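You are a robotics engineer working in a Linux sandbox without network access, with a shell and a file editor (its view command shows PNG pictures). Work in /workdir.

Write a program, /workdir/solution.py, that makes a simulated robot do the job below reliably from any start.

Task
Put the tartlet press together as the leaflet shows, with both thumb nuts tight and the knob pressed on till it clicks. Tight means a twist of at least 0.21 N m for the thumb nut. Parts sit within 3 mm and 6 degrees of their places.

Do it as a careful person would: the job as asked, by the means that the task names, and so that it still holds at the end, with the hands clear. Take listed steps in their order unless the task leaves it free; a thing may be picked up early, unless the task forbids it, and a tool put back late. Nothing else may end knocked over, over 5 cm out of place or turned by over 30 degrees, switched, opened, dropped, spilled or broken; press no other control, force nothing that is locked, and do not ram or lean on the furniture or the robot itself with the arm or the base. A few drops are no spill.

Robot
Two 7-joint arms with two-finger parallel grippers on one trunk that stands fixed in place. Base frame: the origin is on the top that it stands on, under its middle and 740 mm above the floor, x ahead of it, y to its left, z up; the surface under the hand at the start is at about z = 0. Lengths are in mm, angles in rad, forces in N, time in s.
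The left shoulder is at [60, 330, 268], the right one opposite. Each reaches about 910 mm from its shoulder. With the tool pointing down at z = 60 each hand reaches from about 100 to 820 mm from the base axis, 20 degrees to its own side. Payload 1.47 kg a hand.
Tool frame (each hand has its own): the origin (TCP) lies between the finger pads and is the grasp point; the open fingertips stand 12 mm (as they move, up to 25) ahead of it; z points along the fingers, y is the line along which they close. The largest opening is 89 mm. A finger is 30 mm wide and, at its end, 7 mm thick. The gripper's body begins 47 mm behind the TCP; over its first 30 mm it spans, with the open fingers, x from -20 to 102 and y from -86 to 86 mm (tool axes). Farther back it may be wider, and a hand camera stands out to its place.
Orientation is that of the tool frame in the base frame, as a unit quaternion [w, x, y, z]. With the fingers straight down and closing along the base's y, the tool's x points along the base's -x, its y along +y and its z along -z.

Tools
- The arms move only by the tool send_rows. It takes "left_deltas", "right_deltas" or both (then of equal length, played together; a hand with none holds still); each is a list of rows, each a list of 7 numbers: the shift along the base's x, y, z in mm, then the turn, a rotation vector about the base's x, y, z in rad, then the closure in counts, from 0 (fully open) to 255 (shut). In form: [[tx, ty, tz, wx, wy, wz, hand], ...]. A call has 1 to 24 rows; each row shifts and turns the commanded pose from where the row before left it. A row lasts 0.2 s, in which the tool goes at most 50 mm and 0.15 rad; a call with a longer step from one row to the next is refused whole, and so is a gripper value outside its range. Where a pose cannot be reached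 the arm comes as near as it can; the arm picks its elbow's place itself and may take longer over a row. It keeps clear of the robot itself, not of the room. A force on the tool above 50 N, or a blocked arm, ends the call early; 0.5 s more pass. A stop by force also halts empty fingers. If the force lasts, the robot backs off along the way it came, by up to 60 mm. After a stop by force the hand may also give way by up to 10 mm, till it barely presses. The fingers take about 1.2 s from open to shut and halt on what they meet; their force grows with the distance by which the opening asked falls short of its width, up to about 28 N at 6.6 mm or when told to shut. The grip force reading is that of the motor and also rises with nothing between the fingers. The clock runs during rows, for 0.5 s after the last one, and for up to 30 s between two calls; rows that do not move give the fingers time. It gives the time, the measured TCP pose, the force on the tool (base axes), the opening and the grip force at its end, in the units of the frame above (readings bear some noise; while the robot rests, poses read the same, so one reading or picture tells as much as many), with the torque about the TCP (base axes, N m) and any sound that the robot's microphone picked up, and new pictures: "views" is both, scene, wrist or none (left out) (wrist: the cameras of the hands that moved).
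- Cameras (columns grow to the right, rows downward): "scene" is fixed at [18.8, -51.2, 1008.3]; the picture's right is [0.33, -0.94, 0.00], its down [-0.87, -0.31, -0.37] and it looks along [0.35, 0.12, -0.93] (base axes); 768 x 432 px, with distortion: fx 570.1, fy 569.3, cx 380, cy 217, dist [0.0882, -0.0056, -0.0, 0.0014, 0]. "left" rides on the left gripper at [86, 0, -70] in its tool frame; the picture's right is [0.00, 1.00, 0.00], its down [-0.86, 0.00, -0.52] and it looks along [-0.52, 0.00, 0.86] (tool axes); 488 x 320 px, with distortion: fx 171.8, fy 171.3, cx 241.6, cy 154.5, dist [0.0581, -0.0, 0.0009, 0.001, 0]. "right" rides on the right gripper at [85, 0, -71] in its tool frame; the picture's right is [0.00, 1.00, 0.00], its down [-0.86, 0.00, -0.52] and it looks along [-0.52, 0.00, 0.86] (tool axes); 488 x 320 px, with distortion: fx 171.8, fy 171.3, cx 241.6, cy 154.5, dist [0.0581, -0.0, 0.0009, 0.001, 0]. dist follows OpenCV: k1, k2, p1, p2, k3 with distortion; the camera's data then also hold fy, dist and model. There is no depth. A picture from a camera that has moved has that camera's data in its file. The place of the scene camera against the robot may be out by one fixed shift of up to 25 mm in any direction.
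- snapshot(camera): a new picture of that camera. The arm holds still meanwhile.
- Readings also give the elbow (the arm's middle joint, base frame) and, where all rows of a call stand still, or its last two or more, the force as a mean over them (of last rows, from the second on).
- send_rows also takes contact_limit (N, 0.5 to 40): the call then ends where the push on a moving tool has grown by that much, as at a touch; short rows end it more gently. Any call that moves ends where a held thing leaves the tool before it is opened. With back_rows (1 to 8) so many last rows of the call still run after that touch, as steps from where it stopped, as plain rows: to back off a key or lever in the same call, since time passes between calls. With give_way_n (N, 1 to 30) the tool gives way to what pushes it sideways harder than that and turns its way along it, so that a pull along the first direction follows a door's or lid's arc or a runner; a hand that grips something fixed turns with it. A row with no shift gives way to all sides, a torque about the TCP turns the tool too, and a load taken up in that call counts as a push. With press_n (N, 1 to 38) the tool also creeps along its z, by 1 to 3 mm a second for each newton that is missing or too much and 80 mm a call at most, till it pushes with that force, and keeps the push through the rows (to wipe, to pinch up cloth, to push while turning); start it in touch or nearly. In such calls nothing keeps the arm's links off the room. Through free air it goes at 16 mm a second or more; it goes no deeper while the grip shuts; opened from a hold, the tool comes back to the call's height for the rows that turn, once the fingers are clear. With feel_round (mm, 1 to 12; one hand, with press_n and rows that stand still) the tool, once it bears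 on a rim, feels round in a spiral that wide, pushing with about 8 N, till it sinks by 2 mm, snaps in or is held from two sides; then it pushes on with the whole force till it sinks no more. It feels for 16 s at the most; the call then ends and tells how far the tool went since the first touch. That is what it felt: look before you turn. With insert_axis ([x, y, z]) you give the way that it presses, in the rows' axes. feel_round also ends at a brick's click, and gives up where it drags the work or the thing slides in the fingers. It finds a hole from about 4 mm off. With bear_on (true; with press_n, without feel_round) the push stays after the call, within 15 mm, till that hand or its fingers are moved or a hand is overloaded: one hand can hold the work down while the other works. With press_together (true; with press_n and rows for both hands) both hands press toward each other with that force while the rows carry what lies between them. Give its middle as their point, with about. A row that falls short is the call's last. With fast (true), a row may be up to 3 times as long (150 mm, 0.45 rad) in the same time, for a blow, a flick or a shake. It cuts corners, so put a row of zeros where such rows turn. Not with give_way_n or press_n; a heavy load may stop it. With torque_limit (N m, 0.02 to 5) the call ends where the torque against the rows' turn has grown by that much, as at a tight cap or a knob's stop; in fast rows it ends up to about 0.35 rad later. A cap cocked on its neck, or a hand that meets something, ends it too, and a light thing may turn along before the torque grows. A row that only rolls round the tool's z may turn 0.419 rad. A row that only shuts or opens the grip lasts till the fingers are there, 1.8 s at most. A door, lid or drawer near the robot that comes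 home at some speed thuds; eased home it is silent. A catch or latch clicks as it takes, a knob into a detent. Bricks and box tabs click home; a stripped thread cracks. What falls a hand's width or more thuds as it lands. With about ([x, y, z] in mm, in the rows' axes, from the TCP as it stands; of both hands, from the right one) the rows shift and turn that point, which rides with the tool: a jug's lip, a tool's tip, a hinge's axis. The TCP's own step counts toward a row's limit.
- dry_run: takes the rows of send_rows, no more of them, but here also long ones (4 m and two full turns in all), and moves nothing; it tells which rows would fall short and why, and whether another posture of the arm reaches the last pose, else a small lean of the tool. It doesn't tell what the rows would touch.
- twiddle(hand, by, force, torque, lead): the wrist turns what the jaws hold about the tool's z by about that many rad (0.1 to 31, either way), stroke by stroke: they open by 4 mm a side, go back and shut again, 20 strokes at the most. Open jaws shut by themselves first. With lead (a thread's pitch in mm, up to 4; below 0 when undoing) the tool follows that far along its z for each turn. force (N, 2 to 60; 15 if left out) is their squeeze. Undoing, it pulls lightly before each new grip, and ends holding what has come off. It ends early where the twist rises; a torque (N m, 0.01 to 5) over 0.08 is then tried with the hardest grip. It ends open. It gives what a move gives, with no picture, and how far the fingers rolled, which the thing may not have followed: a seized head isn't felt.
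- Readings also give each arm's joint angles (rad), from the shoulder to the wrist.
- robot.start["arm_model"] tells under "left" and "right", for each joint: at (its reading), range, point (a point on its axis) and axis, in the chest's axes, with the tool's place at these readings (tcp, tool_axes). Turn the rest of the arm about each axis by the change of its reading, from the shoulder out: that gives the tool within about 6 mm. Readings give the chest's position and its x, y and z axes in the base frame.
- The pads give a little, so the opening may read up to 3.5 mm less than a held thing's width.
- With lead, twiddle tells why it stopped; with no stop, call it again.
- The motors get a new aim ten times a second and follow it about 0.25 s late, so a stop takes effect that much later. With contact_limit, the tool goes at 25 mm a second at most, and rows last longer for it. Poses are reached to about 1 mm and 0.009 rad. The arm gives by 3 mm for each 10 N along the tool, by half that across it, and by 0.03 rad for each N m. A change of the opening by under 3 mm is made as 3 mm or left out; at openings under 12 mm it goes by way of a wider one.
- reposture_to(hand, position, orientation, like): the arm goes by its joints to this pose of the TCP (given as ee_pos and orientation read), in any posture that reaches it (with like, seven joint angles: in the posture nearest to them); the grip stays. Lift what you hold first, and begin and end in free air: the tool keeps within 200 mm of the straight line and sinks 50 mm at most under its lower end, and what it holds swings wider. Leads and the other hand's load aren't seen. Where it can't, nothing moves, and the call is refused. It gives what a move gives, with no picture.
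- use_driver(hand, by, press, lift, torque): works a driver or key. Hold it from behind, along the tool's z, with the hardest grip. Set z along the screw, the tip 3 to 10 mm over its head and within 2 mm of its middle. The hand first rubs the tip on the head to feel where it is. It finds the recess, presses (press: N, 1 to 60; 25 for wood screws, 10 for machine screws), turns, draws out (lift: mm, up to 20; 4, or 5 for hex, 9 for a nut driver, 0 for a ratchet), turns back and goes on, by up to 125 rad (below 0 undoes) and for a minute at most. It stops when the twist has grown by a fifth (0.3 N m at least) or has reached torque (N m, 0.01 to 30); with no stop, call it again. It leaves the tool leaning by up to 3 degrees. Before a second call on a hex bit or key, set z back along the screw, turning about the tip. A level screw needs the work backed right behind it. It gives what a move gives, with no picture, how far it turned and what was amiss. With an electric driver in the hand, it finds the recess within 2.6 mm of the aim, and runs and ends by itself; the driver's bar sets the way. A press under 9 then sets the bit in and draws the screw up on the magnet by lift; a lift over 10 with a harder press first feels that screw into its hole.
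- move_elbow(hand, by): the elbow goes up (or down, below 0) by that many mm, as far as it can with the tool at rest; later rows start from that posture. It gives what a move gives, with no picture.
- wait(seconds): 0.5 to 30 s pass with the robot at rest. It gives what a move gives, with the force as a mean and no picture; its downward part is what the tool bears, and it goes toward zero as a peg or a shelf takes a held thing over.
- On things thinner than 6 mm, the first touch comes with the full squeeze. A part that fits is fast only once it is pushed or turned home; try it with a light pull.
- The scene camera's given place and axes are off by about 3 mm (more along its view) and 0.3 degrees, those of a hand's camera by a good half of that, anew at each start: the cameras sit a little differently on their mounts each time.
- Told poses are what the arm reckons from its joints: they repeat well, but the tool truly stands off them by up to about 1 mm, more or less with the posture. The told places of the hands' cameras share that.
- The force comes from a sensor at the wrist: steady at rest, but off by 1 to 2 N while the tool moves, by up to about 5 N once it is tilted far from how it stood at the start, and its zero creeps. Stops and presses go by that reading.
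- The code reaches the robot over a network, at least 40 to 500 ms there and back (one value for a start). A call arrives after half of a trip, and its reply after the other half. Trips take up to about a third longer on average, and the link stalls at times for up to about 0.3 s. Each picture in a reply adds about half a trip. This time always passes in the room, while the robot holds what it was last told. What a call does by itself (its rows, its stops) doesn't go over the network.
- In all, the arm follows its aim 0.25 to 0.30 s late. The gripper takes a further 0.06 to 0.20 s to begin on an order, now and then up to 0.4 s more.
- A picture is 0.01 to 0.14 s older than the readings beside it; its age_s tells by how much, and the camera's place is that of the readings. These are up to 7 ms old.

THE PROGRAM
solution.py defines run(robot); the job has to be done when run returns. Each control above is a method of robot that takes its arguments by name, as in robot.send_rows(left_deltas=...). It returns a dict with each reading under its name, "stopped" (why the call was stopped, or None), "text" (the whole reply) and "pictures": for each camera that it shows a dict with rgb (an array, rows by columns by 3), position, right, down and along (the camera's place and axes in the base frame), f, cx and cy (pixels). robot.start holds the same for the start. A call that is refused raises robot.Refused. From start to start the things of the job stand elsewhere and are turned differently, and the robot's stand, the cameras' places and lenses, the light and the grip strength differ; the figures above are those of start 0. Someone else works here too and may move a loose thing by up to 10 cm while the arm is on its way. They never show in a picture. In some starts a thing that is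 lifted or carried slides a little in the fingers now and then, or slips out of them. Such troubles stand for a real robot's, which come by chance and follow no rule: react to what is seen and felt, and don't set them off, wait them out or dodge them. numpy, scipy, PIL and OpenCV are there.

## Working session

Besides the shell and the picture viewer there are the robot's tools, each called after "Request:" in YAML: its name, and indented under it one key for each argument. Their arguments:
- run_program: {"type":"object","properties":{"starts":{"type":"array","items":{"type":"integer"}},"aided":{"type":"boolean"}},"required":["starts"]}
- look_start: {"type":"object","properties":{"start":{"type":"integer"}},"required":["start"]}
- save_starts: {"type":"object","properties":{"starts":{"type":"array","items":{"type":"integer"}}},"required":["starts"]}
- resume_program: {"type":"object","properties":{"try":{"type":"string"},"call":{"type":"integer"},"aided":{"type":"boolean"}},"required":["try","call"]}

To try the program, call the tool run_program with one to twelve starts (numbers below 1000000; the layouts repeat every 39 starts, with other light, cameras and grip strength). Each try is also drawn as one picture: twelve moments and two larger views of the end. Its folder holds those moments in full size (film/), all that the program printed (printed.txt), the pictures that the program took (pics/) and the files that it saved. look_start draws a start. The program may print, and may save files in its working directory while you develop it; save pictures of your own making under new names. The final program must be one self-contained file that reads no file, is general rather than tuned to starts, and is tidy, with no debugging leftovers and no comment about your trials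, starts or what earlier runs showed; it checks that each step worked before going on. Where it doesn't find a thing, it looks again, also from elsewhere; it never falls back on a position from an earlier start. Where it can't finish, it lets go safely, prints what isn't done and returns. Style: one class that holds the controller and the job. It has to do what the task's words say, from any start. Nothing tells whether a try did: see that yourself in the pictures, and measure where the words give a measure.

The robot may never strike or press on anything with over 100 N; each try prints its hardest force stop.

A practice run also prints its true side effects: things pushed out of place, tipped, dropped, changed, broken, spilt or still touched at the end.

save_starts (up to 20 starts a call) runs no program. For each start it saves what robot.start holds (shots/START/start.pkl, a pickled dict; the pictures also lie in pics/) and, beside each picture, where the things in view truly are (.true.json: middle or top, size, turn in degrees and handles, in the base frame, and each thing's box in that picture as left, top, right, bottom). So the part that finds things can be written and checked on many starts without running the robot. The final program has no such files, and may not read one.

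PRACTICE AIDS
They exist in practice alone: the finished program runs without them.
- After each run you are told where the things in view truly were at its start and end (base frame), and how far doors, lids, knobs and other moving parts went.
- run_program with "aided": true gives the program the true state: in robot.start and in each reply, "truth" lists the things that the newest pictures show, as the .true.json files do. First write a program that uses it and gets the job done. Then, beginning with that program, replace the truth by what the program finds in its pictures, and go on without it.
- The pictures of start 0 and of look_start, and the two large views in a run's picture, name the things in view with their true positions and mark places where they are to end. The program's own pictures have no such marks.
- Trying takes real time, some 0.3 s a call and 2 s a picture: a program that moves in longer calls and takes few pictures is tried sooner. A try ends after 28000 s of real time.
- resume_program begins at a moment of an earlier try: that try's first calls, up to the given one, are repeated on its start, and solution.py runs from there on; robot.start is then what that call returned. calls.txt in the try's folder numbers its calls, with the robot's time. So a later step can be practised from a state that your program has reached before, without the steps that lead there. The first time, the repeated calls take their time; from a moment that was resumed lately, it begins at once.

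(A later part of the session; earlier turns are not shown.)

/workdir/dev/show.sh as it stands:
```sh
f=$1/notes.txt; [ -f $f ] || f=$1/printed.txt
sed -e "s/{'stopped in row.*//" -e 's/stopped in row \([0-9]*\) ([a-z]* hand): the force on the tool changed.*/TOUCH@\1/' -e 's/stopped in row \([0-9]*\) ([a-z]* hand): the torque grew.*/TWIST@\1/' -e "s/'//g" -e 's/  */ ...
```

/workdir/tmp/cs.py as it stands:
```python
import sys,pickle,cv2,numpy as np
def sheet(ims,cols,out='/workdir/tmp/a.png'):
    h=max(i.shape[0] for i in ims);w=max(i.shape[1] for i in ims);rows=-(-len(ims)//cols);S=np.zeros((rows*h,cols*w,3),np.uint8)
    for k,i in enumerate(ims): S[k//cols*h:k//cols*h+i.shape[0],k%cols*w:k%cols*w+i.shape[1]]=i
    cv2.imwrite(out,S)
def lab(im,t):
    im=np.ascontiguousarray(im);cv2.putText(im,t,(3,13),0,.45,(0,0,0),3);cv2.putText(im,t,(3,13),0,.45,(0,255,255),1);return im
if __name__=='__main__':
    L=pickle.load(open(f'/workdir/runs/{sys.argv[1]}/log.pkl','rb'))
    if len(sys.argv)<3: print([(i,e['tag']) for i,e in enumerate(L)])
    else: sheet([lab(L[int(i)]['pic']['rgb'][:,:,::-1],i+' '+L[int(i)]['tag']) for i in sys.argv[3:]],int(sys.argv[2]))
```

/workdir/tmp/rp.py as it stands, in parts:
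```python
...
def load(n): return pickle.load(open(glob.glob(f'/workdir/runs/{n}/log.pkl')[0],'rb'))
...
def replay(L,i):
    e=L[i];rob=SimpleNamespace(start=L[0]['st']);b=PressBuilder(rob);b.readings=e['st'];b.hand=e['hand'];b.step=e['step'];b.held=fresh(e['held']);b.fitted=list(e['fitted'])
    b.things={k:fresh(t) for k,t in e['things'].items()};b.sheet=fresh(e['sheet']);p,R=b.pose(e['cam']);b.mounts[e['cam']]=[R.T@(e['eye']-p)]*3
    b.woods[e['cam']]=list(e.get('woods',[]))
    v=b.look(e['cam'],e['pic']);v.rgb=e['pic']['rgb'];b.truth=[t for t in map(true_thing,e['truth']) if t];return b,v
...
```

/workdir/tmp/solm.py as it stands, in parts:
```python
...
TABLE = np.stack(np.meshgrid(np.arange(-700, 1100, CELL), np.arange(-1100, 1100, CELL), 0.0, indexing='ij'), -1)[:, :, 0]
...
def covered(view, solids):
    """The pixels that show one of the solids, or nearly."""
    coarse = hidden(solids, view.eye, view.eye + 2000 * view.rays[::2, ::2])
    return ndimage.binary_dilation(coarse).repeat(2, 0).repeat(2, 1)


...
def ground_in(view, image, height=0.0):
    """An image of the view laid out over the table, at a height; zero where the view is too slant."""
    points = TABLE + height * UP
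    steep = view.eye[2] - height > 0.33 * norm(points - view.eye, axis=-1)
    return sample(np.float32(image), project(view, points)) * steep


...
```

Request:
run_program:
  starts: [128,88,132,150,152,155,133,136,140,142,145,149]
  aided: true

```text
start 128: the program ran to its end; ended at 122 s after 60 calls; force stops 1, the hardest at 50 N; side effects: none; picture: runs/018_start128/film.png
truly, at the start (base frame, mm): tartlet press base middle [471.0, 231.0, 67.0], turned 21.0 degrees; fluted tartlet tin middle [178.0, 252.0, 11.0], turned -147.0 degrees; press punch middle [590.0, 363.0, 58.0], turned -82.0 degrees; spacer sleeve middle [428.0, 538.0, 52.0], turned -169.0 degrees; spacer sleeve middle [349.0, 523.0, 52.0], turned -169.0 degrees; press bridge middle [162.0, 41.0, 8.0], turned -13.0 degrees; guide bush middle [44.0, 136.0, 12.0], turned -25.0 degrees; stop ring middle [-81.0, -13.0, 5.0], turned -152.0 degrees; thumb nut middle [214.0, 183.0, 7.0], turned -79.0 degrees; thumb nut middle [360.0, 87.0, 7.0], turned 27.0 degrees; palm knob middle [85.0, -74.0, 18.0], turned 115.0 degrees; peg rack middle [388.0, 530.0, 17.0], turned -169.0 degrees; leaflet middle [614.0, 73.0, 133.0], turned -131.0 degrees
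truly, at the end (base frame, mm): tartlet press base middle [471.0, 231.0, 67.0], turned 21.0 degrees; press die middle [237.0, 415.0, 12.0], turned 88.0 degrees; fluted tartlet tin middle [178.0, 252.0, 11.0], turned -147.0 degrees; press punch middle [590.0, 363.0, 58.0], turned -82.0 degrees; spacer sleeve middle [428.0, 538.0, 52.0], turned -169.0 degrees; spacer sleeve middle [349.0, 523.0, 52.0], turned -169.0 degrees; press bridge middle [162.0, 41.0, 8.0], turned -13.0 degrees; guide bush middle [44.0, 136.0, 12.0], turned -25.0 degrees; stop ring middle [-81.0, -13.0, 5.0], turned -152.0 degrees; thumb nut middle [214.0, 183.0, 7.0], turned -79.0 degrees; thumb nut middle [360.0, 87.0, 7.0], turned 27.0 degrees; palm knob middle [85.0, -74.0, 18.0], turned 115.0 degrees
Stopped: stopped (right hand): the force on the tool passed its limit at 50 N (the readings are from after the stop); the commanded pose is now the measured one. Not done: die, tin, punch, sleeve 1, sleeve 2, bridge, nut 1, nut 2, bush, ring, knob.

start 88: the program ran to its end; ended at 761 s after 490 calls; force stops 0; side effects: none; picture: runs/018_start88/film.png
truly, at the start (base frame, mm): tartlet press base middle [327.0, 138.0, 67.0], turned -165.0 degrees; press die middle [186.0, 300.0, 12.0], turned 174.0 degrees; fluted tartlet tin middle [262.0, 500.0, 11.0], turned -3.0 degrees; press punch middle [417.0, 274.0, 58.0], turned 38.0 degrees; spacer sleeve middle [317.0, 379.0, 52.0], turned -100.0 degrees; spacer sleeve middle [304.0, 301.0, 52.0], turned -100.0 degrees; press bridge middle [236.0, -305.0, 8.0], turned -6.0 degrees; guide bush middle [423.0, -75.0, 12.0], turned -16.0 degrees; stop ring middle [177.0, -82.0, 5.0], turned -9.0 degrees; thumb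 nut middle [452.0, -8.0, 7.0], turned -30.0 degrees; thumb nut middle [229.0, -26.0, 7.0], turned 121.0 degrees; palm knob middle [346.0, -194.0, 18.0], turned 2.0 degrees; leaflet middle [620.0, 307.0, 133.0], turned -83.0 degrees; peg rack middle [310.0, 340.0, 17.0], turned -100.0 degrees
truly, at the end (base frame, mm): tartlet press base middle [327.0, 138.0, 67.0], turned -165.0 degrees; press die middle [327.0, 138.0, 33.0], turned 114.0 degrees; fluted tartlet tin middle [327.0, 138.0, 44.0], turned -6.0 degrees; press punch middle [328.0, 138.0, 93.0], turned 83.0 degrees; spacer sleeve middle [387.0, 154.0, 61.0], turned -103.0 degrees; spacer sleeve middle [267.0, 121.0, 61.0], turned -105.0 degrees; press bridge middle [327.0, 139.0, 109.0], turned 15.0 degrees; guide bush middle [328.0, 138.0, 117.0], turned 61.0 degrees; stop ring middle [328.0, 138.0, 134.0], turned 62.0 degrees; thumb nut middle [387.0, 154.0, 124.0], turned -75.0 degrees; thumb nut middle [267.0, 122.0, 124.0], turned 109.0 degrees; palm knob middle [328.0, 138.0, 157.0], turned -93.0 degrees
nut 1: the part slipped out of the fingers
knob: the knob has moved

start 132: the program ran to its end; ended at 776 s after 460 calls; force stops 0; side effects: none; picture: runs/018_start132/film.png
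truly, at the start (base frame, mm): tartlet press base middle [283.0, 184.0, 67.0], turned -147.0 degrees; press die middle [196.0, 358.0, 12.0], turned 73.0 degrees; fluted tartlet tin middle [386.0, 79.0, 11.0], turned -16.0 degrees; press punch middle [539.0, 297.0, 58.0], turned -110.0 degrees; spacer sleeve middle [431.0, 502.0, 52.0], turned -114.0 degrees; spacer sleeve middle [398.0, 429.0, 52.0], turned -114.0 degrees; press bridge middle [308.0, -66.0, 8.0], turned -138.0 degrees; guide bush middle [213.0, -58.0, 12.0], turned 65.0 degrees; stop ring middle [153.0, 48.0, 5.0], turned 117.0 degrees; thumb nut middle [119.0, 116.0, 7.0], turned -141.0 degrees; thumb nut middle [77.0, -133.0, 7.0], turned -1.0 degrees; palm knob middle [76.0, 65.0, 18.0], turned -90.0 degrees; peg rack middle [415.0, 465.0, 17.0], turned -114.0 degrees; leaflet middle [635.0, 58.0, 133.0], turned -132.0 degrees
truly, at the end (base frame, mm): tartlet press base middle [283.0, 184.0, 67.0], turned -147.0 degrees; press die middle [282.0, 184.0, 33.0], turned -2.0 degrees; fluted tartlet tin middle [283.0, 184.0, 44.0], turned -31.0 degrees; press punch middle [284.0, 183.0, 93.0], turned -141.0 degrees; spacer sleeve middle [231.0, 150.0, 61.0], turned -121.0 degrees; spacer sleeve middle [335.0, 218.0, 61.0], turned -159.0 degrees; press bridge middle [283.0, 183.0, 109.0], turned -147.0 degrees; guide bush middle [284.0, 183.0, 117.0], turned 111.0 degrees; stop ring middle [284.0, 183.0, 134.0], turned 151.0 degrees; thumb nut middle [335.0, 217.0, 124.0], turned 76.0 degrees; thumb nut middle [231.0, 150.0, 124.0], turned -60.0 degrees; palm knob middle [284.0, 183.0, 157.0], turned -148.0 degrees
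nut 1: the fingers met something on their way down
nut 1: something is in the way of the hand

start 150: the program ran to its end; ended at 749 s after 522 calls; force stops 0; side effects: none; picture: runs/018_start150/film.png
truly, at the start (base frame, mm): tartlet press base middle [403.0, 258.0, 67.0], turned -150.0 degrees; press die middle [176.0, 261.0, 12.0], turned -169.0 degrees; fluted tartlet tin middle [128.0, 153.0, 11.0], turned 168.0 degrees; press punch middle [276.0, 414.0, 58.0], turned 153.0 degrees; spacer sleeve middle [174.0, 488.0, 52.0], turned -106.0 degrees; spacer sleeve middle [153.0, 411.0, 52.0], turned -106.0 degrees; press bridge middle [267.0, 67.0, 8.0], turned -108.0 degrees; guide bush middle [347.0, 99.0, 12.0], turned -7.0 degrees; stop ring middle [504.0, 52.0, 5.0], turned -41.0 degrees; thumb nut middle [383.0, 36.0, 7.0], turned -105.0 degrees; thumb nut middle [190.0, -65.0, 7.0], turned -161.0 degrees; palm knob middle [250.0, -139.0, 18.0], turned 152.0 degrees; peg rack middle [164.0, 449.0, 17.0], turned -106.0 degrees; leaflet middle [624.0, 300.0, 133.0], turned -89.0 degrees
truly, at the end (base frame, mm): tartlet press base middle [403.0, 258.0, 67.0], turned -150.0 degrees; press die middle [403.0, 258.0, 33.0], turned -20.0 degrees; fluted tartlet tin middle [404.0, 258.0, 44.0], turned -177.0 degrees; press punch middle [403.0, 258.0, 93.0], turned -163.0 degrees; spacer sleeve middle [349.0, 227.0, 61.0], turned -1.0 degrees; spacer sleeve middle [456.0, 290.0, 61.0], turned -105.0 degrees; press bridge middle [403.0, 259.0, 109.0], turned 30.0 degrees; guide bush middle [404.0, 259.0, 117.0], turned -24.0 degrees; stop ring middle [404.0, 259.0, 134.0], turned 30.0 degrees; thumb nut middle [456.0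, 290.0, 124.0], turned -41.0 degrees; thumb nut middle [349.0, 227.0, 124.0], turned -67.0 degrees; palm knob middle [403.0, 258.0, 157.0], turned 167.0 degrees
bridge: the bridge is not where it was

start 152: the program ran to its end; ended at 105 s after 53 calls; force stops 2, the hardest at 50 N; side effects: none; picture: runs/018_start152/film.png
truly, at the start (base frame, mm): tartlet press base middle [320.0, 173.0, 67.0], turned -133.0 degrees; press die middle [514.0, 200.0, 12.0], turned 60.0 degrees; fluted tartlet tin middle [599.0, 279.0, 11.0], turned -179.0 degrees; press punch middle [209.0, 431.0, 58.0], turned 115.0 degrees; spacer sleeve middle [566.0, 454.0, 52.0], turned -117.0 degrees; spacer sleeve middle [530.0, 383.0, 52.0], turned -117.0 degrees; press bridge middle [279.0, -225.0, 8.0], turned 62.0 degrees; guide bush middle [346.0, 34.0, 12.0], turned -8.0 degrees; thumb nut middle [282.0, -25.0, 7.0], turned 92.0 degrees; thumb nut middle [397.0, 307.0, 7.0], turned 107.0 degrees; palm knob middle [122.0, 72.0, 18.0], turned 45.0 degrees; leaflet middle [602.0, 11.0, 133.0], turned -141.0 degrees; peg rack middle [548.0, 418.0, 17.0], turned -117.0 degrees
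truly, at the end (base frame, mm): tartlet press base middle [320.0, 173.0, 67.0], turned -133.0 degrees; press die middle [514.0, 200.0, 12.0], turned 60.0 degrees; fluted tartlet tin middle [599.0, 279.0, 11.0], turned -179.0 degrees; press bridge middle [279.0, -225.0, 8.0], turned 62.0 degrees; guide bush middle [346.0, 34.0, 12.0], turned -8.0 degrees; thumb nut middle [282.0, -25.0, 7.0], turned 92.0 degrees; thumb nut middle [397.0, 307.0, 7.0], turned 107.0 degrees; palm knob middle [122.0, 72.0, 18.0], turned 45.0 degrees
Stopped: stopped (right hand): the force on the tool passed its limit at 50 N (the readings are from after the stop); the commanded pose is now the measured one. Not done: die, tin, punch, sleeve 1, sleeve 2, bridge, nut 1, nut 2, bush, ring, knob.
Withdrawing: stopped (right hand): the force on the tool passed its limit at 50 N (the readings are from after the stop); the commanded pose is now the measured one

start 155: the program ran to its end; ended at 825 s after 471 calls; force stops 0; side effects: none; picture: runs/018_start155/film.png
truly, at the start (base frame, mm): tartlet press base middle [343.0, 151.0, 67.0], turned 17.0 degrees; press die middle [206.0, 289.0, 12.0], turned -154.0 degrees; fluted tartlet tin middle [120.0, 448.0, 11.0], turned 15.0 degrees; press punch middle [119.0, 144.0, 58.0], turned -7.0 degrees; spacer sleeve middle [270.0, 491.0, 52.0], turned -84.0 degrees; spacer sleeve middle [278.0, 411.0, 52.0], turned -84.0 degrees; press bridge middle [403.0, -157.0, 8.0], turned 68.0 degrees; guide bush middle [309.0, -358.0, 12.0], turned -24.0 degrees; stop ring middle [316.0, 26.0, 5.0], turned 117.0 degrees; thumb nut middle [179.0, 170.0, 7.0], turned 177.0 degrees; thumb nut middle [193.0, 91.0,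 7.0], turned -138.0 degrees; palm knob middle [151.0, -196.0, 18.0], turned 151.0 degrees; leaflet middle [624.0, 228.0, 133.0], turned -95.0 degrees; peg rack middle [274.0, 451.0, 17.0], turned -84.0 degrees
truly, at the end (base frame, mm): tartlet press base middle [343.0, 151.0, 67.0], turned 17.0 degrees; press die middle [343.0, 151.0, 33.0], turned -124.0 degrees; fluted tartlet tin middle [344.0, 151.0, 44.0], turned -104.0 degrees; press punch middle [345.0, 151.0, 93.0], turned 23.0 degrees; spacer sleeve middle [284.0, 132.0, 61.0], turned -160.0 degrees; press bridge middle [344.0, 151.0, 109.0], turned 17.0 degrees; guide bush middle [344.0, 151.0, 117.0], turned 82.0 degrees; stop ring middle [345.0, 151.0, 134.0], turned 161.0 degrees; thumb nut middle [402.0, 170.0, 124.0], turned -57.0 degrees; thumb nut middle [284.0, 133.0, 124.0], turned -118.0 degrees; palm knob middle [345.0, 151.0, 157.0], turned 136.0 degrees

start 133: the program ran to its end; ended at 893 s after 578 calls; force stops 0; side effects: none; picture: runs/018_start133/film.png
truly, at the start (base frame, mm): tartlet press base middle [301.0, 186.0, 67.0], turned -128.0 degrees; press die middle [193.0, 280.0, 12.0], turned 98.0 degrees; fluted tartlet tin middle [495.0, 205.0, 11.0], turned -67.0 degrees; press punch middle [318.0, 444.0, 58.0], turned 112.0 degrees; spacer sleeve middle [545.0, 457.0, 52.0], turned -124.0 degrees; spacer sleeve middle [501.0, 390.0, 52.0], turned -124.0 degrees; press bridge middle [142.0, -24.0, 8.0], turned -132.0 degrees; guide bush middle [364.0, 98.0, 12.0], turned 153.0 degrees; stop ring middle [125.0, 50.0, 5.0], turned 164.0 degrees; thumb nut middle [198.0, -193.0, 7.0], turned -177.0 degrees; thumb nut middle [407.0, 37.0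, 7.0], turned 144.0 degrees; palm knob middle [121.0, 172.0, 18.0], turned -82.0 degrees; peg rack middle [523.0, 424.0, 17.0], turned -124.0 degrees; leaflet middle [682.0, 68.0, 133.0], turned -138.0 degrees
truly, at the end (base frame, mm): tartlet press base middle [301.0, 186.0, 67.0], turned -128.0 degrees; press die middle [301.0, 186.0, 33.0], turned 157.0 degrees; fluted tartlet tin middle [300.0, 186.0, 44.0], turned -111.0 degrees; press punch middle [300.0, 187.0, 93.0], turned -23.0 degrees; spacer sleeve middle [263.0, 137.0, 61.0], turned 158.0 degrees; spacer sleeve middle [339.0, 235.0, 61.0], turned -142.0 degrees; press bridge middle [301.0, 186.0, 109.0], turned -128.0 degrees; guide bush middle [300.0, 187.0, 117.0], turned -131.0 degrees; stop ring middle [300.0, 187.0, 134.0], turned -135.0 degrees; thumb nut middle [263.0, 137.0, 124.0], turned -91.0 degrees; thumb nut middle [339.0, 235.0, 124.0], turned -110.0 degrees; palm knob middle [300.0, 187.0, 157.0], turned -67.0 degrees
punch: the part slipped out of the fingers
punch: the part slipped out of the fingers
nut 2: the nut 2 is not where it was

start 136: the program ran to its end; ended at 706 s after 470 calls; force stops 0; side effects: none; picture: runs/018_start136/film.png
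truly, at the start (base frame, mm): tartlet press base middle [296.0, 207.0, 67.0], turned -140.0 degrees; press die middle [310.0, 462.0, 12.0], turned 74.0 degrees; fluted tartlet tin middle [503.0, 281.0, 11.0], turned 125.0 degrees; press punch middle [575.0, 604.0, 58.0], turned 127.0 degrees; spacer sleeve middle [605.0, 479.0, 52.0], turned -136.0 degrees; spacer sleeve middle [547.0, 423.0, 52.0], turned -136.0 degrees; press bridge middle [156.0, -126.0, 8.0], turned -174.0 degrees; guide bush middle [75.0, 105.0, 12.0], turned -89.0 degrees; stop ring middle [163.0, 99.0, 5.0], turned -29.0 degrees; thumb nut middle [182.0, 259.0, 7.0], turned 78.0 degrees; thumb nut middle [265.0, 397.0, 7.0], turned 134.0 degrees; palm knob middle [379.0, 128.0, 18.0], turned 131.0 degrees; leaflet middle [554.0, 23.0, 133.0], turned -129.0 degrees; peg rack middle [576.0, 451.0, 17.0], turned -136.0 degrees
truly, at the end (base frame, mm): tartlet press base middle [296.0, 207.0, 67.0], turned -140.0 degrees; press die middle [296.0, 206.0, 33.0], turned 12.0 degrees; fluted tartlet tin middle [296.0, 207.0, 44.0], turned -175.0 degrees; press punch middle [296.0, 208.0, 93.0], turned 37.0 degrees; spacer sleeve middle [248.0, 167.0, 61.0], turned -146.0 degrees; spacer sleeve middle [343.0, 247.0, 61.0], turned -155.0 degrees; press bridge middle [296.0, 207.0, 109.0], turned -140.0 degrees; guide bush middle [296.0, 207.0, 117.0], turned -71.0 degrees; stop ring middle [296.0, 207.0, 134.0], turned -57.0 degrees; thumb nut middle [248.0, 167.0, 124.0], turned -15.0 degrees; thumb nut middle [344.0, 246.0, 124.0], turned 26.0 degrees; palm knob middle [296.0, 208.0, 157.0], turned 146.0 degrees

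start 140: the program ran to its end; ended at 812 s after 511 calls; force stops 0; side effects: none; picture: runs/018_start140/film.png
truly, at the start (base frame, mm): tartlet press base middle [363.0, 313.0, 67.0], turned -178.0 degrees; press die middle [439.0, 443.0, 12.0], turned -73.0 degrees; fluted tartlet tin middle [187.0, 304.0, 11.0], turned 18.0 degrees; press punch middle [332.0, 469.0, 58.0], turned -33.0 degrees; spacer sleeve middle [168.0, 482.0, 52.0], turned -58.0 degrees; spacer sleeve middle [211.0, 414.0, 52.0], turned -58.0 degrees; press bridge middle [353.0, -21.0, 8.0], turned 71.0 degrees; guide bush middle [292.0, 163.0, 12.0], turned -117.0 degrees; stop ring middle [181.0, 114.0, 5.0], turned -158.0 degrees; thumb nut middle [229.0, -24.0, 7.0], turned 153.0 degrees; thumb nut middle [234.0, 189.0, 7.0], turned -105.0 degrees; palm knob middle [280.0, -184.0, 18.0], turned 27.0 degrees; leaflet middle [603.0, 231.0, 133.0], turned -88.0 degrees; peg rack middle [190.0, 448.0, 17.0], turned -58.0 degrees
truly, at the end (base frame, mm): tartlet press base middle [363.0, 313.0, 67.0], turned -178.0 degrees; press die middle [363.0, 313.0, 33.0], turned -148.0 degrees; fluted tartlet tin middle [363.0, 314.0, 44.0], turned -41.0 degrees; press punch middle [363.0, 313.0, 93.0], turned -63.0 degrees; spacer sleeve middle [300.0, 311.0, 61.0], turned -163.0 degrees; spacer sleeve middle [425.0, 315.0, 61.0], turned -163.0 degrees; press bridge middle [363.0, 314.0, 109.0], turned -178.0 degrees; guide bush middle [363.0, 313.0, 117.0], turned -58.0 degrees; stop ring middle [363.0, 313.0, 134.0], turned -159.0 degrees; thumb nut middle [301.0, 311.0, 124.0], turned -152.0 degrees; thumb nut middle [425.0, 315.0, 124.0], turned -95.0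 degrees; palm knob middle [363.0, 313.0, 157.0], turned 103.0 degrees

start 142: the program ran to its end; ended at 856 s after 489 calls; force stops 0; side effects: none; picture: runs/018_start142/film.png
truly, at the start (base frame, mm): tartlet press base middle [375.0, 180.0, 67.0], turned 14.0 degrees; press die middle [157.0, 225.0, 12.0], turned -117.0 degrees; fluted tartlet tin middle [182.0, 395.0, 11.0], turned 161.0 degrees; press punch middle [402.0, 410.0, 58.0], turned -16.0 degrees; spacer sleeve middle [257.0, 588.0, 52.0], turned -71.0 degrees; spacer sleeve middle [283.0, 513.0, 52.0], turned -71.0 degrees; press bridge middle [383.0, -76.0, 8.0], turned -127.0 degrees; guide bush middle [390.0, 56.0, 12.0], turned -119.0 degrees; stop ring middle [210.0, -105.0, 5.0], turned -158.0 degrees; thumb nut middle [333.0, 58.0, 7.0], turned -148.0 degrees; thumb nut middle [189.0, -187.0, 7.0], turned 72.0 degrees; palm knob middle [169.0, 118.0, 18.0], turned -130.0 degrees; leaflet middle [597.0, 396.0, 133.0], turned -91.0 degrees; peg rack middle [270.0, 550.0, 17.0], turned -71.0 degrees
truly, at the end (base frame, mm): tartlet press base middle [374.0, 180.0, 67.0], turned 13.0 degrees; press die middle [373.0, 179.0, 33.0], turned -148.0 degrees; fluted tartlet tin middle [374.0, 180.0, 44.0], turned 54.0 degrees; press punch middle [374.0, 180.0, 93.0], turned -62.0 degrees; spacer sleeve middle [313.0, 166.0, 61.0], turned -129.0 degrees; spacer sleeve middle [435.0, 194.0, 61.0], turned -160.0 degrees; press bridge middle [374.0, 180.0, 109.0], turned -167.0 degrees; guide bush middle [374.0, 180.0, 117.0], turned -90.0 degrees; stop ring middle [374.0, 180.0, 134.0], turned -103.0 degrees; thumb nut middle [434.0, 194.0, 124.0], turned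 -121.0 degrees; thumb nut middle [313.0, 166.0, 124.0], turned 59.0 degrees; palm knob middle [374.0, 180.0, 157.0], turned -84.0 degrees

start 145: the program ran to its end; ended at 726 s after 437 calls; force stops 0; side effects: none; picture: runs/018_start145/film.png
truly, at the start (base frame, mm): tartlet press base middle [371.0, 179.0, 67.0], turned -1.0 degrees; press die middle [253.0, 51.0, 12.0], turned 90.0 degrees; fluted tartlet tin middle [293.0, 486.0, 11.0], turned -77.0 degrees; press punch middle [336.0, 377.0, 58.0], turned 70.0 degrees; spacer sleeve middle [161.0, 523.0, 52.0], turned -92.0 degrees; spacer sleeve middle [159.0, 443.0, 52.0], turned -92.0 degrees; press bridge middle [360.0, -20.0, 8.0], turned -108.0 degrees; guide bush middle [124.0, 76.0, 12.0], turned 108.0 degrees; thumb nut middle [210.0, -226.0, 7.0], turned 72.0 degrees; thumb nut middle [190.0, 133.0, 7.0], turned 91.0 degrees; palm knob middle [218.0, -64.0, 18.0], turned 139.0 degrees; leaflet middle [601.0, 305.0, 133.0], turned -90.0 degrees; peg rack middle [160.0, 483.0, 17.0], turned -92.0 degrees
truly, at the end (base frame, mm): tartlet press base middle [371.0, 179.0, 67.0], turned -1.0 degrees; press die middle [371.0, 179.0, 33.0], turned 135.0 degrees; fluted tartlet tin middle [371.0, 179.0, 44.0], turned -91.0 degrees; press punch middle [371.0, 180.0, 93.0], turned 70.0 degrees; spacer sleeve middle [309.0, 180.0, 61.0], turned 165.0 degrees; spacer sleeve middle [432.0, 178.0, 61.0], turned -31.0 degrees; press bridge middle [371.0, 179.0, 109.0], turned -2.0 degrees; guide bush middle [371.0, 180.0, 117.0], turned -162.0 degrees; stop ring middle [371.0, 180.0, 134.0], turned 86.0 degrees; thumb nut middle [309.0, 181.0, 124.0], turned 168.0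 degrees; thumb nut middle [433.0, 178.0, 124.0], turned 81.0 degrees; palm knob middle [371.0, 180.0, 157.0], turned -146.0 degrees

start 149: the program ran to its end; ended at 719 s after 477 calls; force stops 0; side effects: none; picture: runs/018_start149/film.png
truly, at the start (base frame, mm): tartlet press base middle [358.0, 326.0, 67.0], turned 83.0 degrees; press die middle [241.0, 423.0, 12.0], turned -91.0 degrees; fluted tartlet tin middle [353.0, 600.0, 11.0], turned -42.0 degrees; press punch middle [-16.0, 563.0, 58.0], turned -174.0 degrees; spacer sleeve middle [120.0, 542.0, 52.0], turned -97.0 degrees; spacer sleeve middle [111.0, 463.0, 52.0], turned -97.0 degrees; press bridge middle [472.0, 76.0, 8.0], turned -59.0 degrees; guide bush middle [183.0, 209.0, 12.0], turned -168.0 degrees; stop ring middle [361.0, -72.0, 5.0], turned -110.0 degrees; thumb nut middle [132.0, -40.0, 7.0], turned -19.0 degrees; thumb nut middle [284.0, -165.0, 7.0], turned -147.0 degrees; palm knob middle [233.0, 100.0, 18.0], turned 118.0 degrees; peg rack middle [116.0, 502.0, 17.0], turned -97.0 degrees
truly, at the end (base frame, mm): tartlet press base middle [358.0, 326.0, 67.0], turned 83.0 degrees; press die middle [359.0, 326.0, 33.0], turned 104.0 degrees; fluted tartlet tin middle [359.0, 326.0, 44.0], turned -102.0 degrees; press punch middle [358.0, 325.0, 93.0], turned 108.0 degrees; spacer sleeve middle [367.0, 388.0, 61.0], turned -140.0 degrees; spacer sleeve middle [350.0, 265.0, 61.0], turned -7.0 degrees; press bridge middle [358.0, 326.0, 109.0], turned -98.0 degrees; guide bush middle [358.0, 325.0, 117.0], turned 87.0 degrees; stop ring middle [358.0, 325.0, 134.0], turned -33.0 degrees; thumb nut middle [366.0, 388.0, 124.0], turned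 119.0 degrees; thumb nut middle [350.0, 265.0, 124.0], turned -100.0 degrees; palm knob middle [358.0, 325.0, 157.0], turned 103.0 degrees
```

```bash
cd /workdir; for n in 128 152; do echo == $n; sh dev/show.sh runs/018_start$n | cut -c1-200; tail -8 runs/018_start$n/calls.txt; done; echo == 132; sh dev/show.sh runs/018_start132 | awk '/>> take nut 1/,/>> fit nut 1/'; cd tmp; python sm.py '018*' | sed 's/np\.//g' | cut -c1-330
```

```text
== 128
[21|5] posture off left 0.16 [-0.86 -0.02 0.31 1.02 0.13 1.24 0.35] [-0.702 -0.019 0.154 1.014 0.126 1.248 0.349]
[24|5] plan left [570. 233. 360.] yaw -1.91 lean 0.4 rise 0 cost -1.2
[30|7] plan left [319. 310. 360.] yaw -1.69 lean 0.4 rise 0 cost -1.2
[40|9] plan left [551. 23. 360.] yaw 0.74 lean 0.4 rise 0 cost -1.1
[48|12] plan left [589. 463. 360.] yaw -0.84 lean 0.4 rise 0 cost -1.4
[57|14] plan left [205. 96. 360.] yaw 1.27 lean 0.4 rise 0 cost -1.2
[66|17] plan left [399. 579. 360.] yaw -0.17 lean 0.4 rise 0 cost -1.3
[73|19] plan left [201. -44. 360.] yaw -0.01 lean 0.4 rise 0 cost -1.2
[82|21] plan left [ 58. 356. 360.] yaw -1.5 lean 0.4 rise 0 cost -0.6
[89|23] plan left [432. 702. 360.] yaw -0.29 lean 0.4 rise 0 cost -1.4
[98|26] plan left [ 75. -69. 360.] yaw 0.25 lean 0.4 rise 0 cost -0.7
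[107|28] plan left [302. 735. 360.] yaw -0.05 lean 0.4 rise 0 cost -1.3
[118|31] {} [ 456.6 -259.8 641.4] F [-1.5 1.5 -0.3] w 89.3 stopped (right hand): the force on the tool passed its limit at 50 N (the readings are from after the stop); t 
[118|31] SURVEY views 17 sheet (array([-1., 0.]), -1) missing [ring] errs {base: np.float64(1.8), punch: np.float64(2.1), sleeve 1: np.float64(2.0), sleeve 2: np.float64(
[118|31] TROUBLE survey stopped (right hand): the force on the tool passed its limit at 50 N (the readings are from after the stop); the commanded pose is now the measure
[118|31] >> withdraw
[122|31] end []
53 107.5 s send_rows
54 107.7 s snapshot
55 112.5 s reposture_to
56 114.1 s reposture_to
57 116.1 s reposture_to
58 117.6 s reposture_to
59 120.2 s reposture_to
60 121.8 s reposture_to
== 152
[18|7] plan right [420. 184. 360.] yaw 2.05 lean 0.4 rise 0 cost -0.9
[27|9] plan left [245. 326. 360.] yaw -2.31 lean 0.4 rise 0 cost -1.1
[38|12] plan left [395. -36. 360.] yaw 0.71 lean 0.4 rise 0 cost -1.3
[45|14] plan left [463. 394. 360.] yaw -0.94 lean 0.4 rise 0 cost -1.4
[53|17] plan left [ 31. 111. 360.] yaw -0.99 lean 0.4 rise 0 cost -0.6
[61|19] plan left [370. 527. 360.] yaw -1.31 lean 0.4 rise 0 cost -1.1
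[70|21] plan left [ 33. -80. 360.] yaw 1.92 lean 0.4 rise 0 cost -0.1
[84|23] plan left [-108. 216. 360.] yaw -1.3 lean 0.4 rise 0 cost -0.8
[95|26] plan right [ 446. -263. 360.] yaw 1.05 lean 0.4 rise 0 cost -1.2
[100|28] {} [ 475.1 -259.1 426.7] F [-0.5 0.3 -1. ] w 84.4 stopped (right hand): the force on the tool passed its limit at 50 N (the readings are from after the stop); t 
[100|28] SURVEY views 15 sheet (array([-0., 1.]), 0) missing [ring] errs {base: np.float64(1.5), die: np.float64(0.6), tin: np.float64(2.5), nut 1: np.float64(1.1), nut 2
[100|28] TROUBLE survey stopped (right hand): the force on the tool passed its limit at 50 N (the readings are from after the stop); the commanded pose is now the measure
[100|28] >> withdraw
[102|28] {} [ 509. -259.2 595.3] F [ 0. 0.7 -1.7] w 84.4 stopped (right hand): the force on the tool passed its limit at 50 N (the readings are from after the stop); t {s
[105|28] end []
46 93.5 s reposture_to
47 95.3 s reposture_to
48 96.2 s send_rows
49 96.3 s snapshot
50 100.1 s reposture_to
51 101.6 s reposture_to
52 103.2 s reposture_to
53 104.8 s reposture_to
== 132
[303|37] >> take nut 1
[318|42] plan right [121. 114. 27.] yaw 1.31 lean 0.0 rise 190 cost 1.7
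[320|42] check #44 nut 1 z 218 err [0.2, 0.1] 
[325|42] check #45 nut 1 z 72 err [0.4, 0.3] 
[331|42] {cl: 4} [120. 116.3 50.2] F [ 0.5 -0.3 -0.7] w 46.5 TOUCH@6
[331|42] TROUBLE take the fingers met something on their way down
[333|42] >> take nut 1
[337|45] plan right [119. 116. 27.] yaw 1.31 lean 0.0 rise 190 cost 1.7
[338|46] NOTE #46 knob [75. 65. 0.] -> [ 70. 137. 0.] err [-2.1, 0.2]
[338|46] check #46 nut 1 z 217 err [-0.8, 0.6] 
[338|46] TROUBLE take something is in the way of the hand
[341|46] >> take nut 1
[348|49] plan right [118. 117. 27.] yaw -0.52 lean 0.0 rise 190 cost 1.9
[350|49] check #47 nut 1 z 218 err [1.6, 0.1] 
[355|49] check #48 nut 1 z 72 err [0.7, -0.5] 
[361|49] {cl: 4} [119.6 116. 27.1] F [ 0.1 -0.1 -0.4] w 46.5 
[361|50] check #49 nut 1 z 27 err [0.7, -0.7] 
[368|50] >> fit nut 1
018_start128 [118|31] SURVEY views 17 sheet (([-1.,  0.]), -1) missing ['ring']  max err 4.1 False
018_start132 [36|11] SURVEY views 8 sheet (([-1., -1.]), 1) missing []  max err 3.7 False
018_start133 [30|11] SURVEY views 8 sheet (([-1.,  1.]), 0) missing []  max err 2.7 False
018_start136 [32|12] SURVEY views 8 sheet (([-1., -0.]), 1) missing []  max err 2.4 False
018_start140 [35|11] SURVEY views 9 sheet (([ 0., -0.]), -1) missing []  max err 5.2 False
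018_start142 [61|16] SURVEY views 10 sheet (([1., 1.]), 0) missing []  max err 3.2 False
018_start145 [33|10] SURVEY views 8 sheet (([-1., -3.]), 0) missing []  max err 3.5 False
018_start149 [35|10] SURVEY views 9 sheet (([ 2., -2.]), 0) missing []  max err 4.6 False
018_start150 [35|13] SURVEY views 9 sheet (([0., 1.]), -1) missing []  max err 4.2 False
018_start152 [100|28] SURVEY views 15 sheet (([-0.,  1.]), 0) missing ['ring']  max err 3.6 False
018_start155 [63|16] SURVEY views 10 sheet (([ 1., -0.]), 0) missing []  max err 4.9 False
018_start88 [42|15] SURVEY views 9 sheet (([0., 0.]), 0) missing []  max err 5.4 False
die 10 median 1.0 worst [(1.9, 'start140', '11'), (1.4, 'start149', '11'), (1.2, 'start88', '11')]
base 110 median 0.8 worst [(2.3, 'start132', '30'), (1.9, 'start155', '56'), (1.8, 'start132', '42')]
tin 10 median 1.0 worst [(2.0, 'start155', '18'), (1.3, 'start136', '16'), (1.2, 'start142', '18')]
punch 13 median 1.5 worst [(4.9, 'start133', '37'), (3.3, 'start133', '29'), (2.4, 'start155', '24')]
sleeve 21 median 0.8 worst [(2.1, 'start140', '29'), (1.7, 'start142', '30'), (1.6, 'start88', '29')]
bridge 10 median 0.9 worst [(1.6, 'start155', '42'), (1.4, 'start140', '41'), (1.1, 'start149', '41')]
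nut 20 median 0.7 worst [(2.1, 'start140', '53'), (1.3, 'start133', '81'), (1.3, 'start88', '53')]
bush 10 median 0.8 worst [(1.3, 'start133', '87'), (1.2, 'start155', '60'), (1.0, 'start132', '61')]
ring 10 median 0.9 worst [(1.3, 'start133', '93'), (1.1, 'start140', '65'), (1.1, 'start150', '76')]
knob 10 median 1.3 worst [(2.1, 'start133', '99'), (1.9, 'start140', '71'), (1.9, 'start136', '70')]
{('bridge', True_): 0.67, ('bush', True_): 0.59, ('die', True_): 0.67, ('knob', True_): 0.72, ('nut', True_): 0.37, ('punch', True_): 0.75, ('ring', True_): 0.6, ('sleeve', True_): 0.46, ('tin', True_): 0.67}
```

View /workdir/runs/018_start152/film.png

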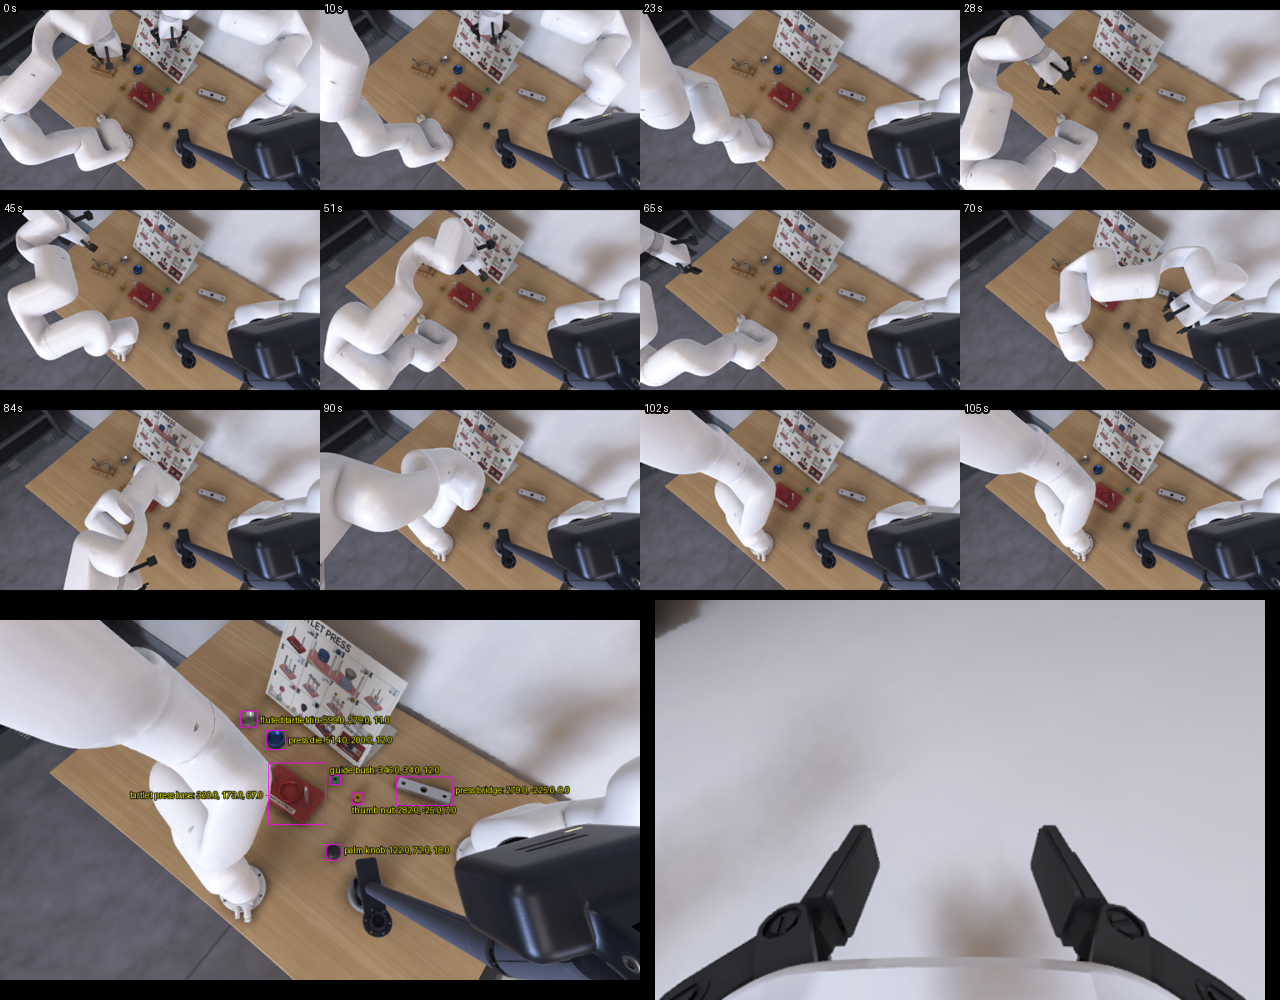

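View /workdir/runs/018_start128/film.png

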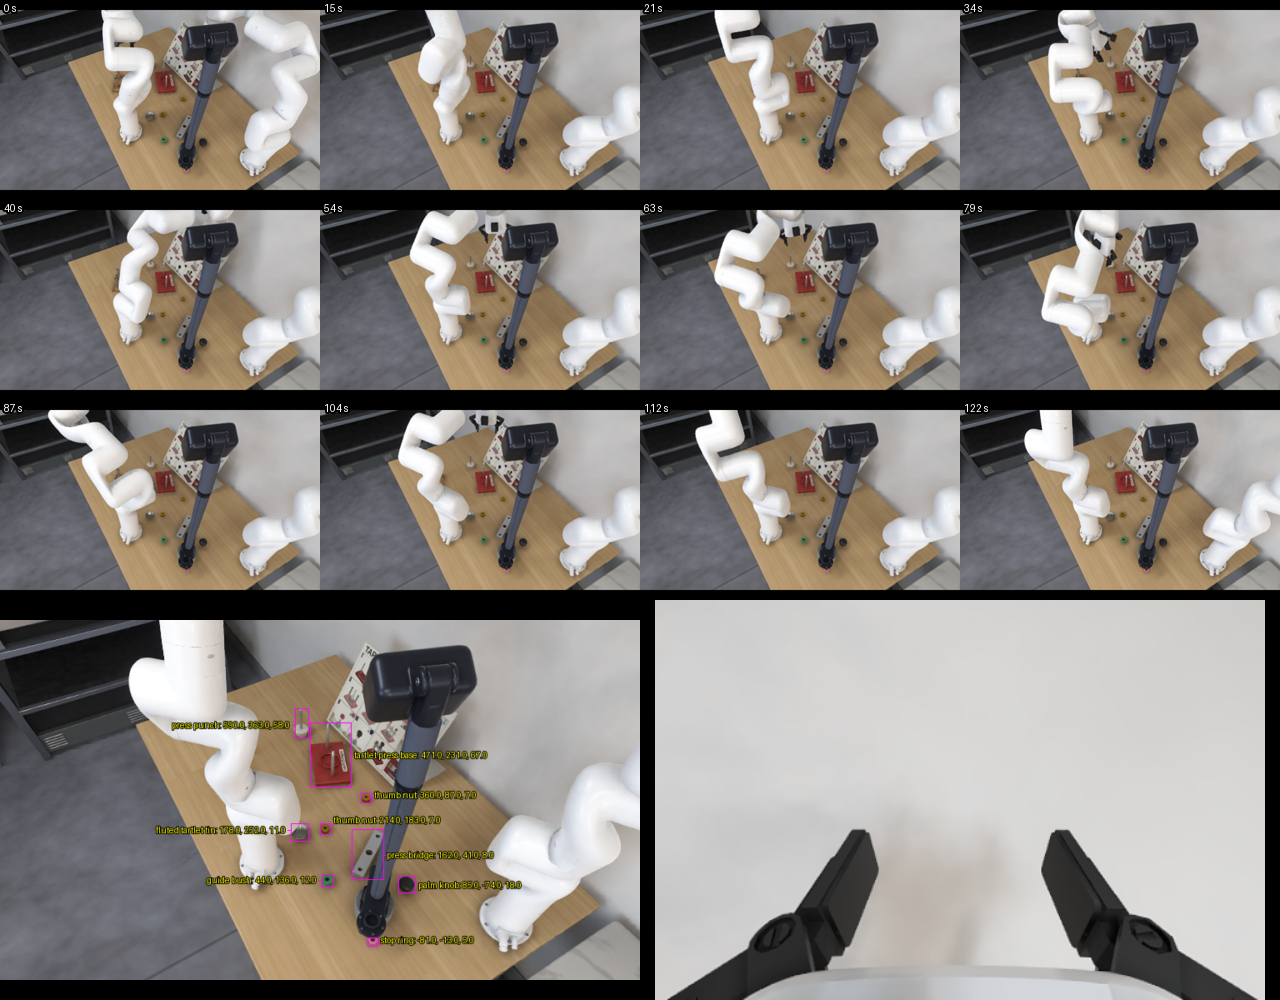

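```bash
cd /workdir/tmp && cat > e17.py <<'E'
from rp import *
ims=[]
for n in sys.argv[1:]:
    L=load(n);C=np.zeros(TABLE.shape[:2]);S=C.copy();per=[]
    for i,e in enumerate(L):
        if e['tag']!='survey': break
        b,v=replay(L,i);C+=b.bare;S+=ground_in(v,~covered(v,v.robot))>.9;per.append((b.bare.copy(),v))
    sh=L[i]['sheet'];w=sh.R[:2,1]/norm(sh.R[:2,1]);d=[(TABLE[m][:,:2]@w).max(initial=0).round() for m,_ in per];print(n,d)
    im=np.dstack([S*12,C*25+80*(C>0),255*(C/np.maximum(S,1)>.5)]).clip(0,255).astype(np.uint8)[::-1,::-1]
    ims.append(lab(cv2.resize(im,None,fx=2,fy=2,interpolation=0),n))
    for k in np.argsort(d)[-2:]:
        v=per[k][1];im=v.rgb[:,:,::-1].copy();ims.append(lab(im,str(k)));m=im.copy();m[:276][v.hues['wood']]=(0,255,0);ims.append(m)
sheet(ims,5)
E
python e17.py 018_start128 018_start152 017_start89
```

```text
018_start128 [np.float64(567.0), np.float64(525.0), np.float64(568.0), np.float64(525.0), np.float64(0.0), np.float64(0.0), np.float64(576.0), np.float64(509.0), np.float64(653.0), np.float64(493.0), np.float64(525.0), np.float64(323.0), np.float64(525.0), np.float64(318.0), np.float64(308.0), np.float64(520.0), np.float64(267.0)]
018_start152 [np.float64(503.0), np.float64(557.0), np.float64(503.0), np.float64(559.0), np.float64(0.0), np.float64(0.0), np.float64(476.0), np.float64(467.0), np.float64(826.0), np.float64(334.0), np.float64(291.0), np.float64(325.0), np.float64(533.0), np.float64(260.0), np.float64(582.0)]
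017_start89 [np.float64(556.0), np.float64(524.0), np.float64(556.0), np.float64(524.0), np.float64(0.0), np.float64(0.0), np.float64(570.0), np.float64(561.0), np.float64(515.0), np.float64(569.0), np.float64(416.0), np.float64(358.0), np.float64(525.0), np.float64(514.0)]
```

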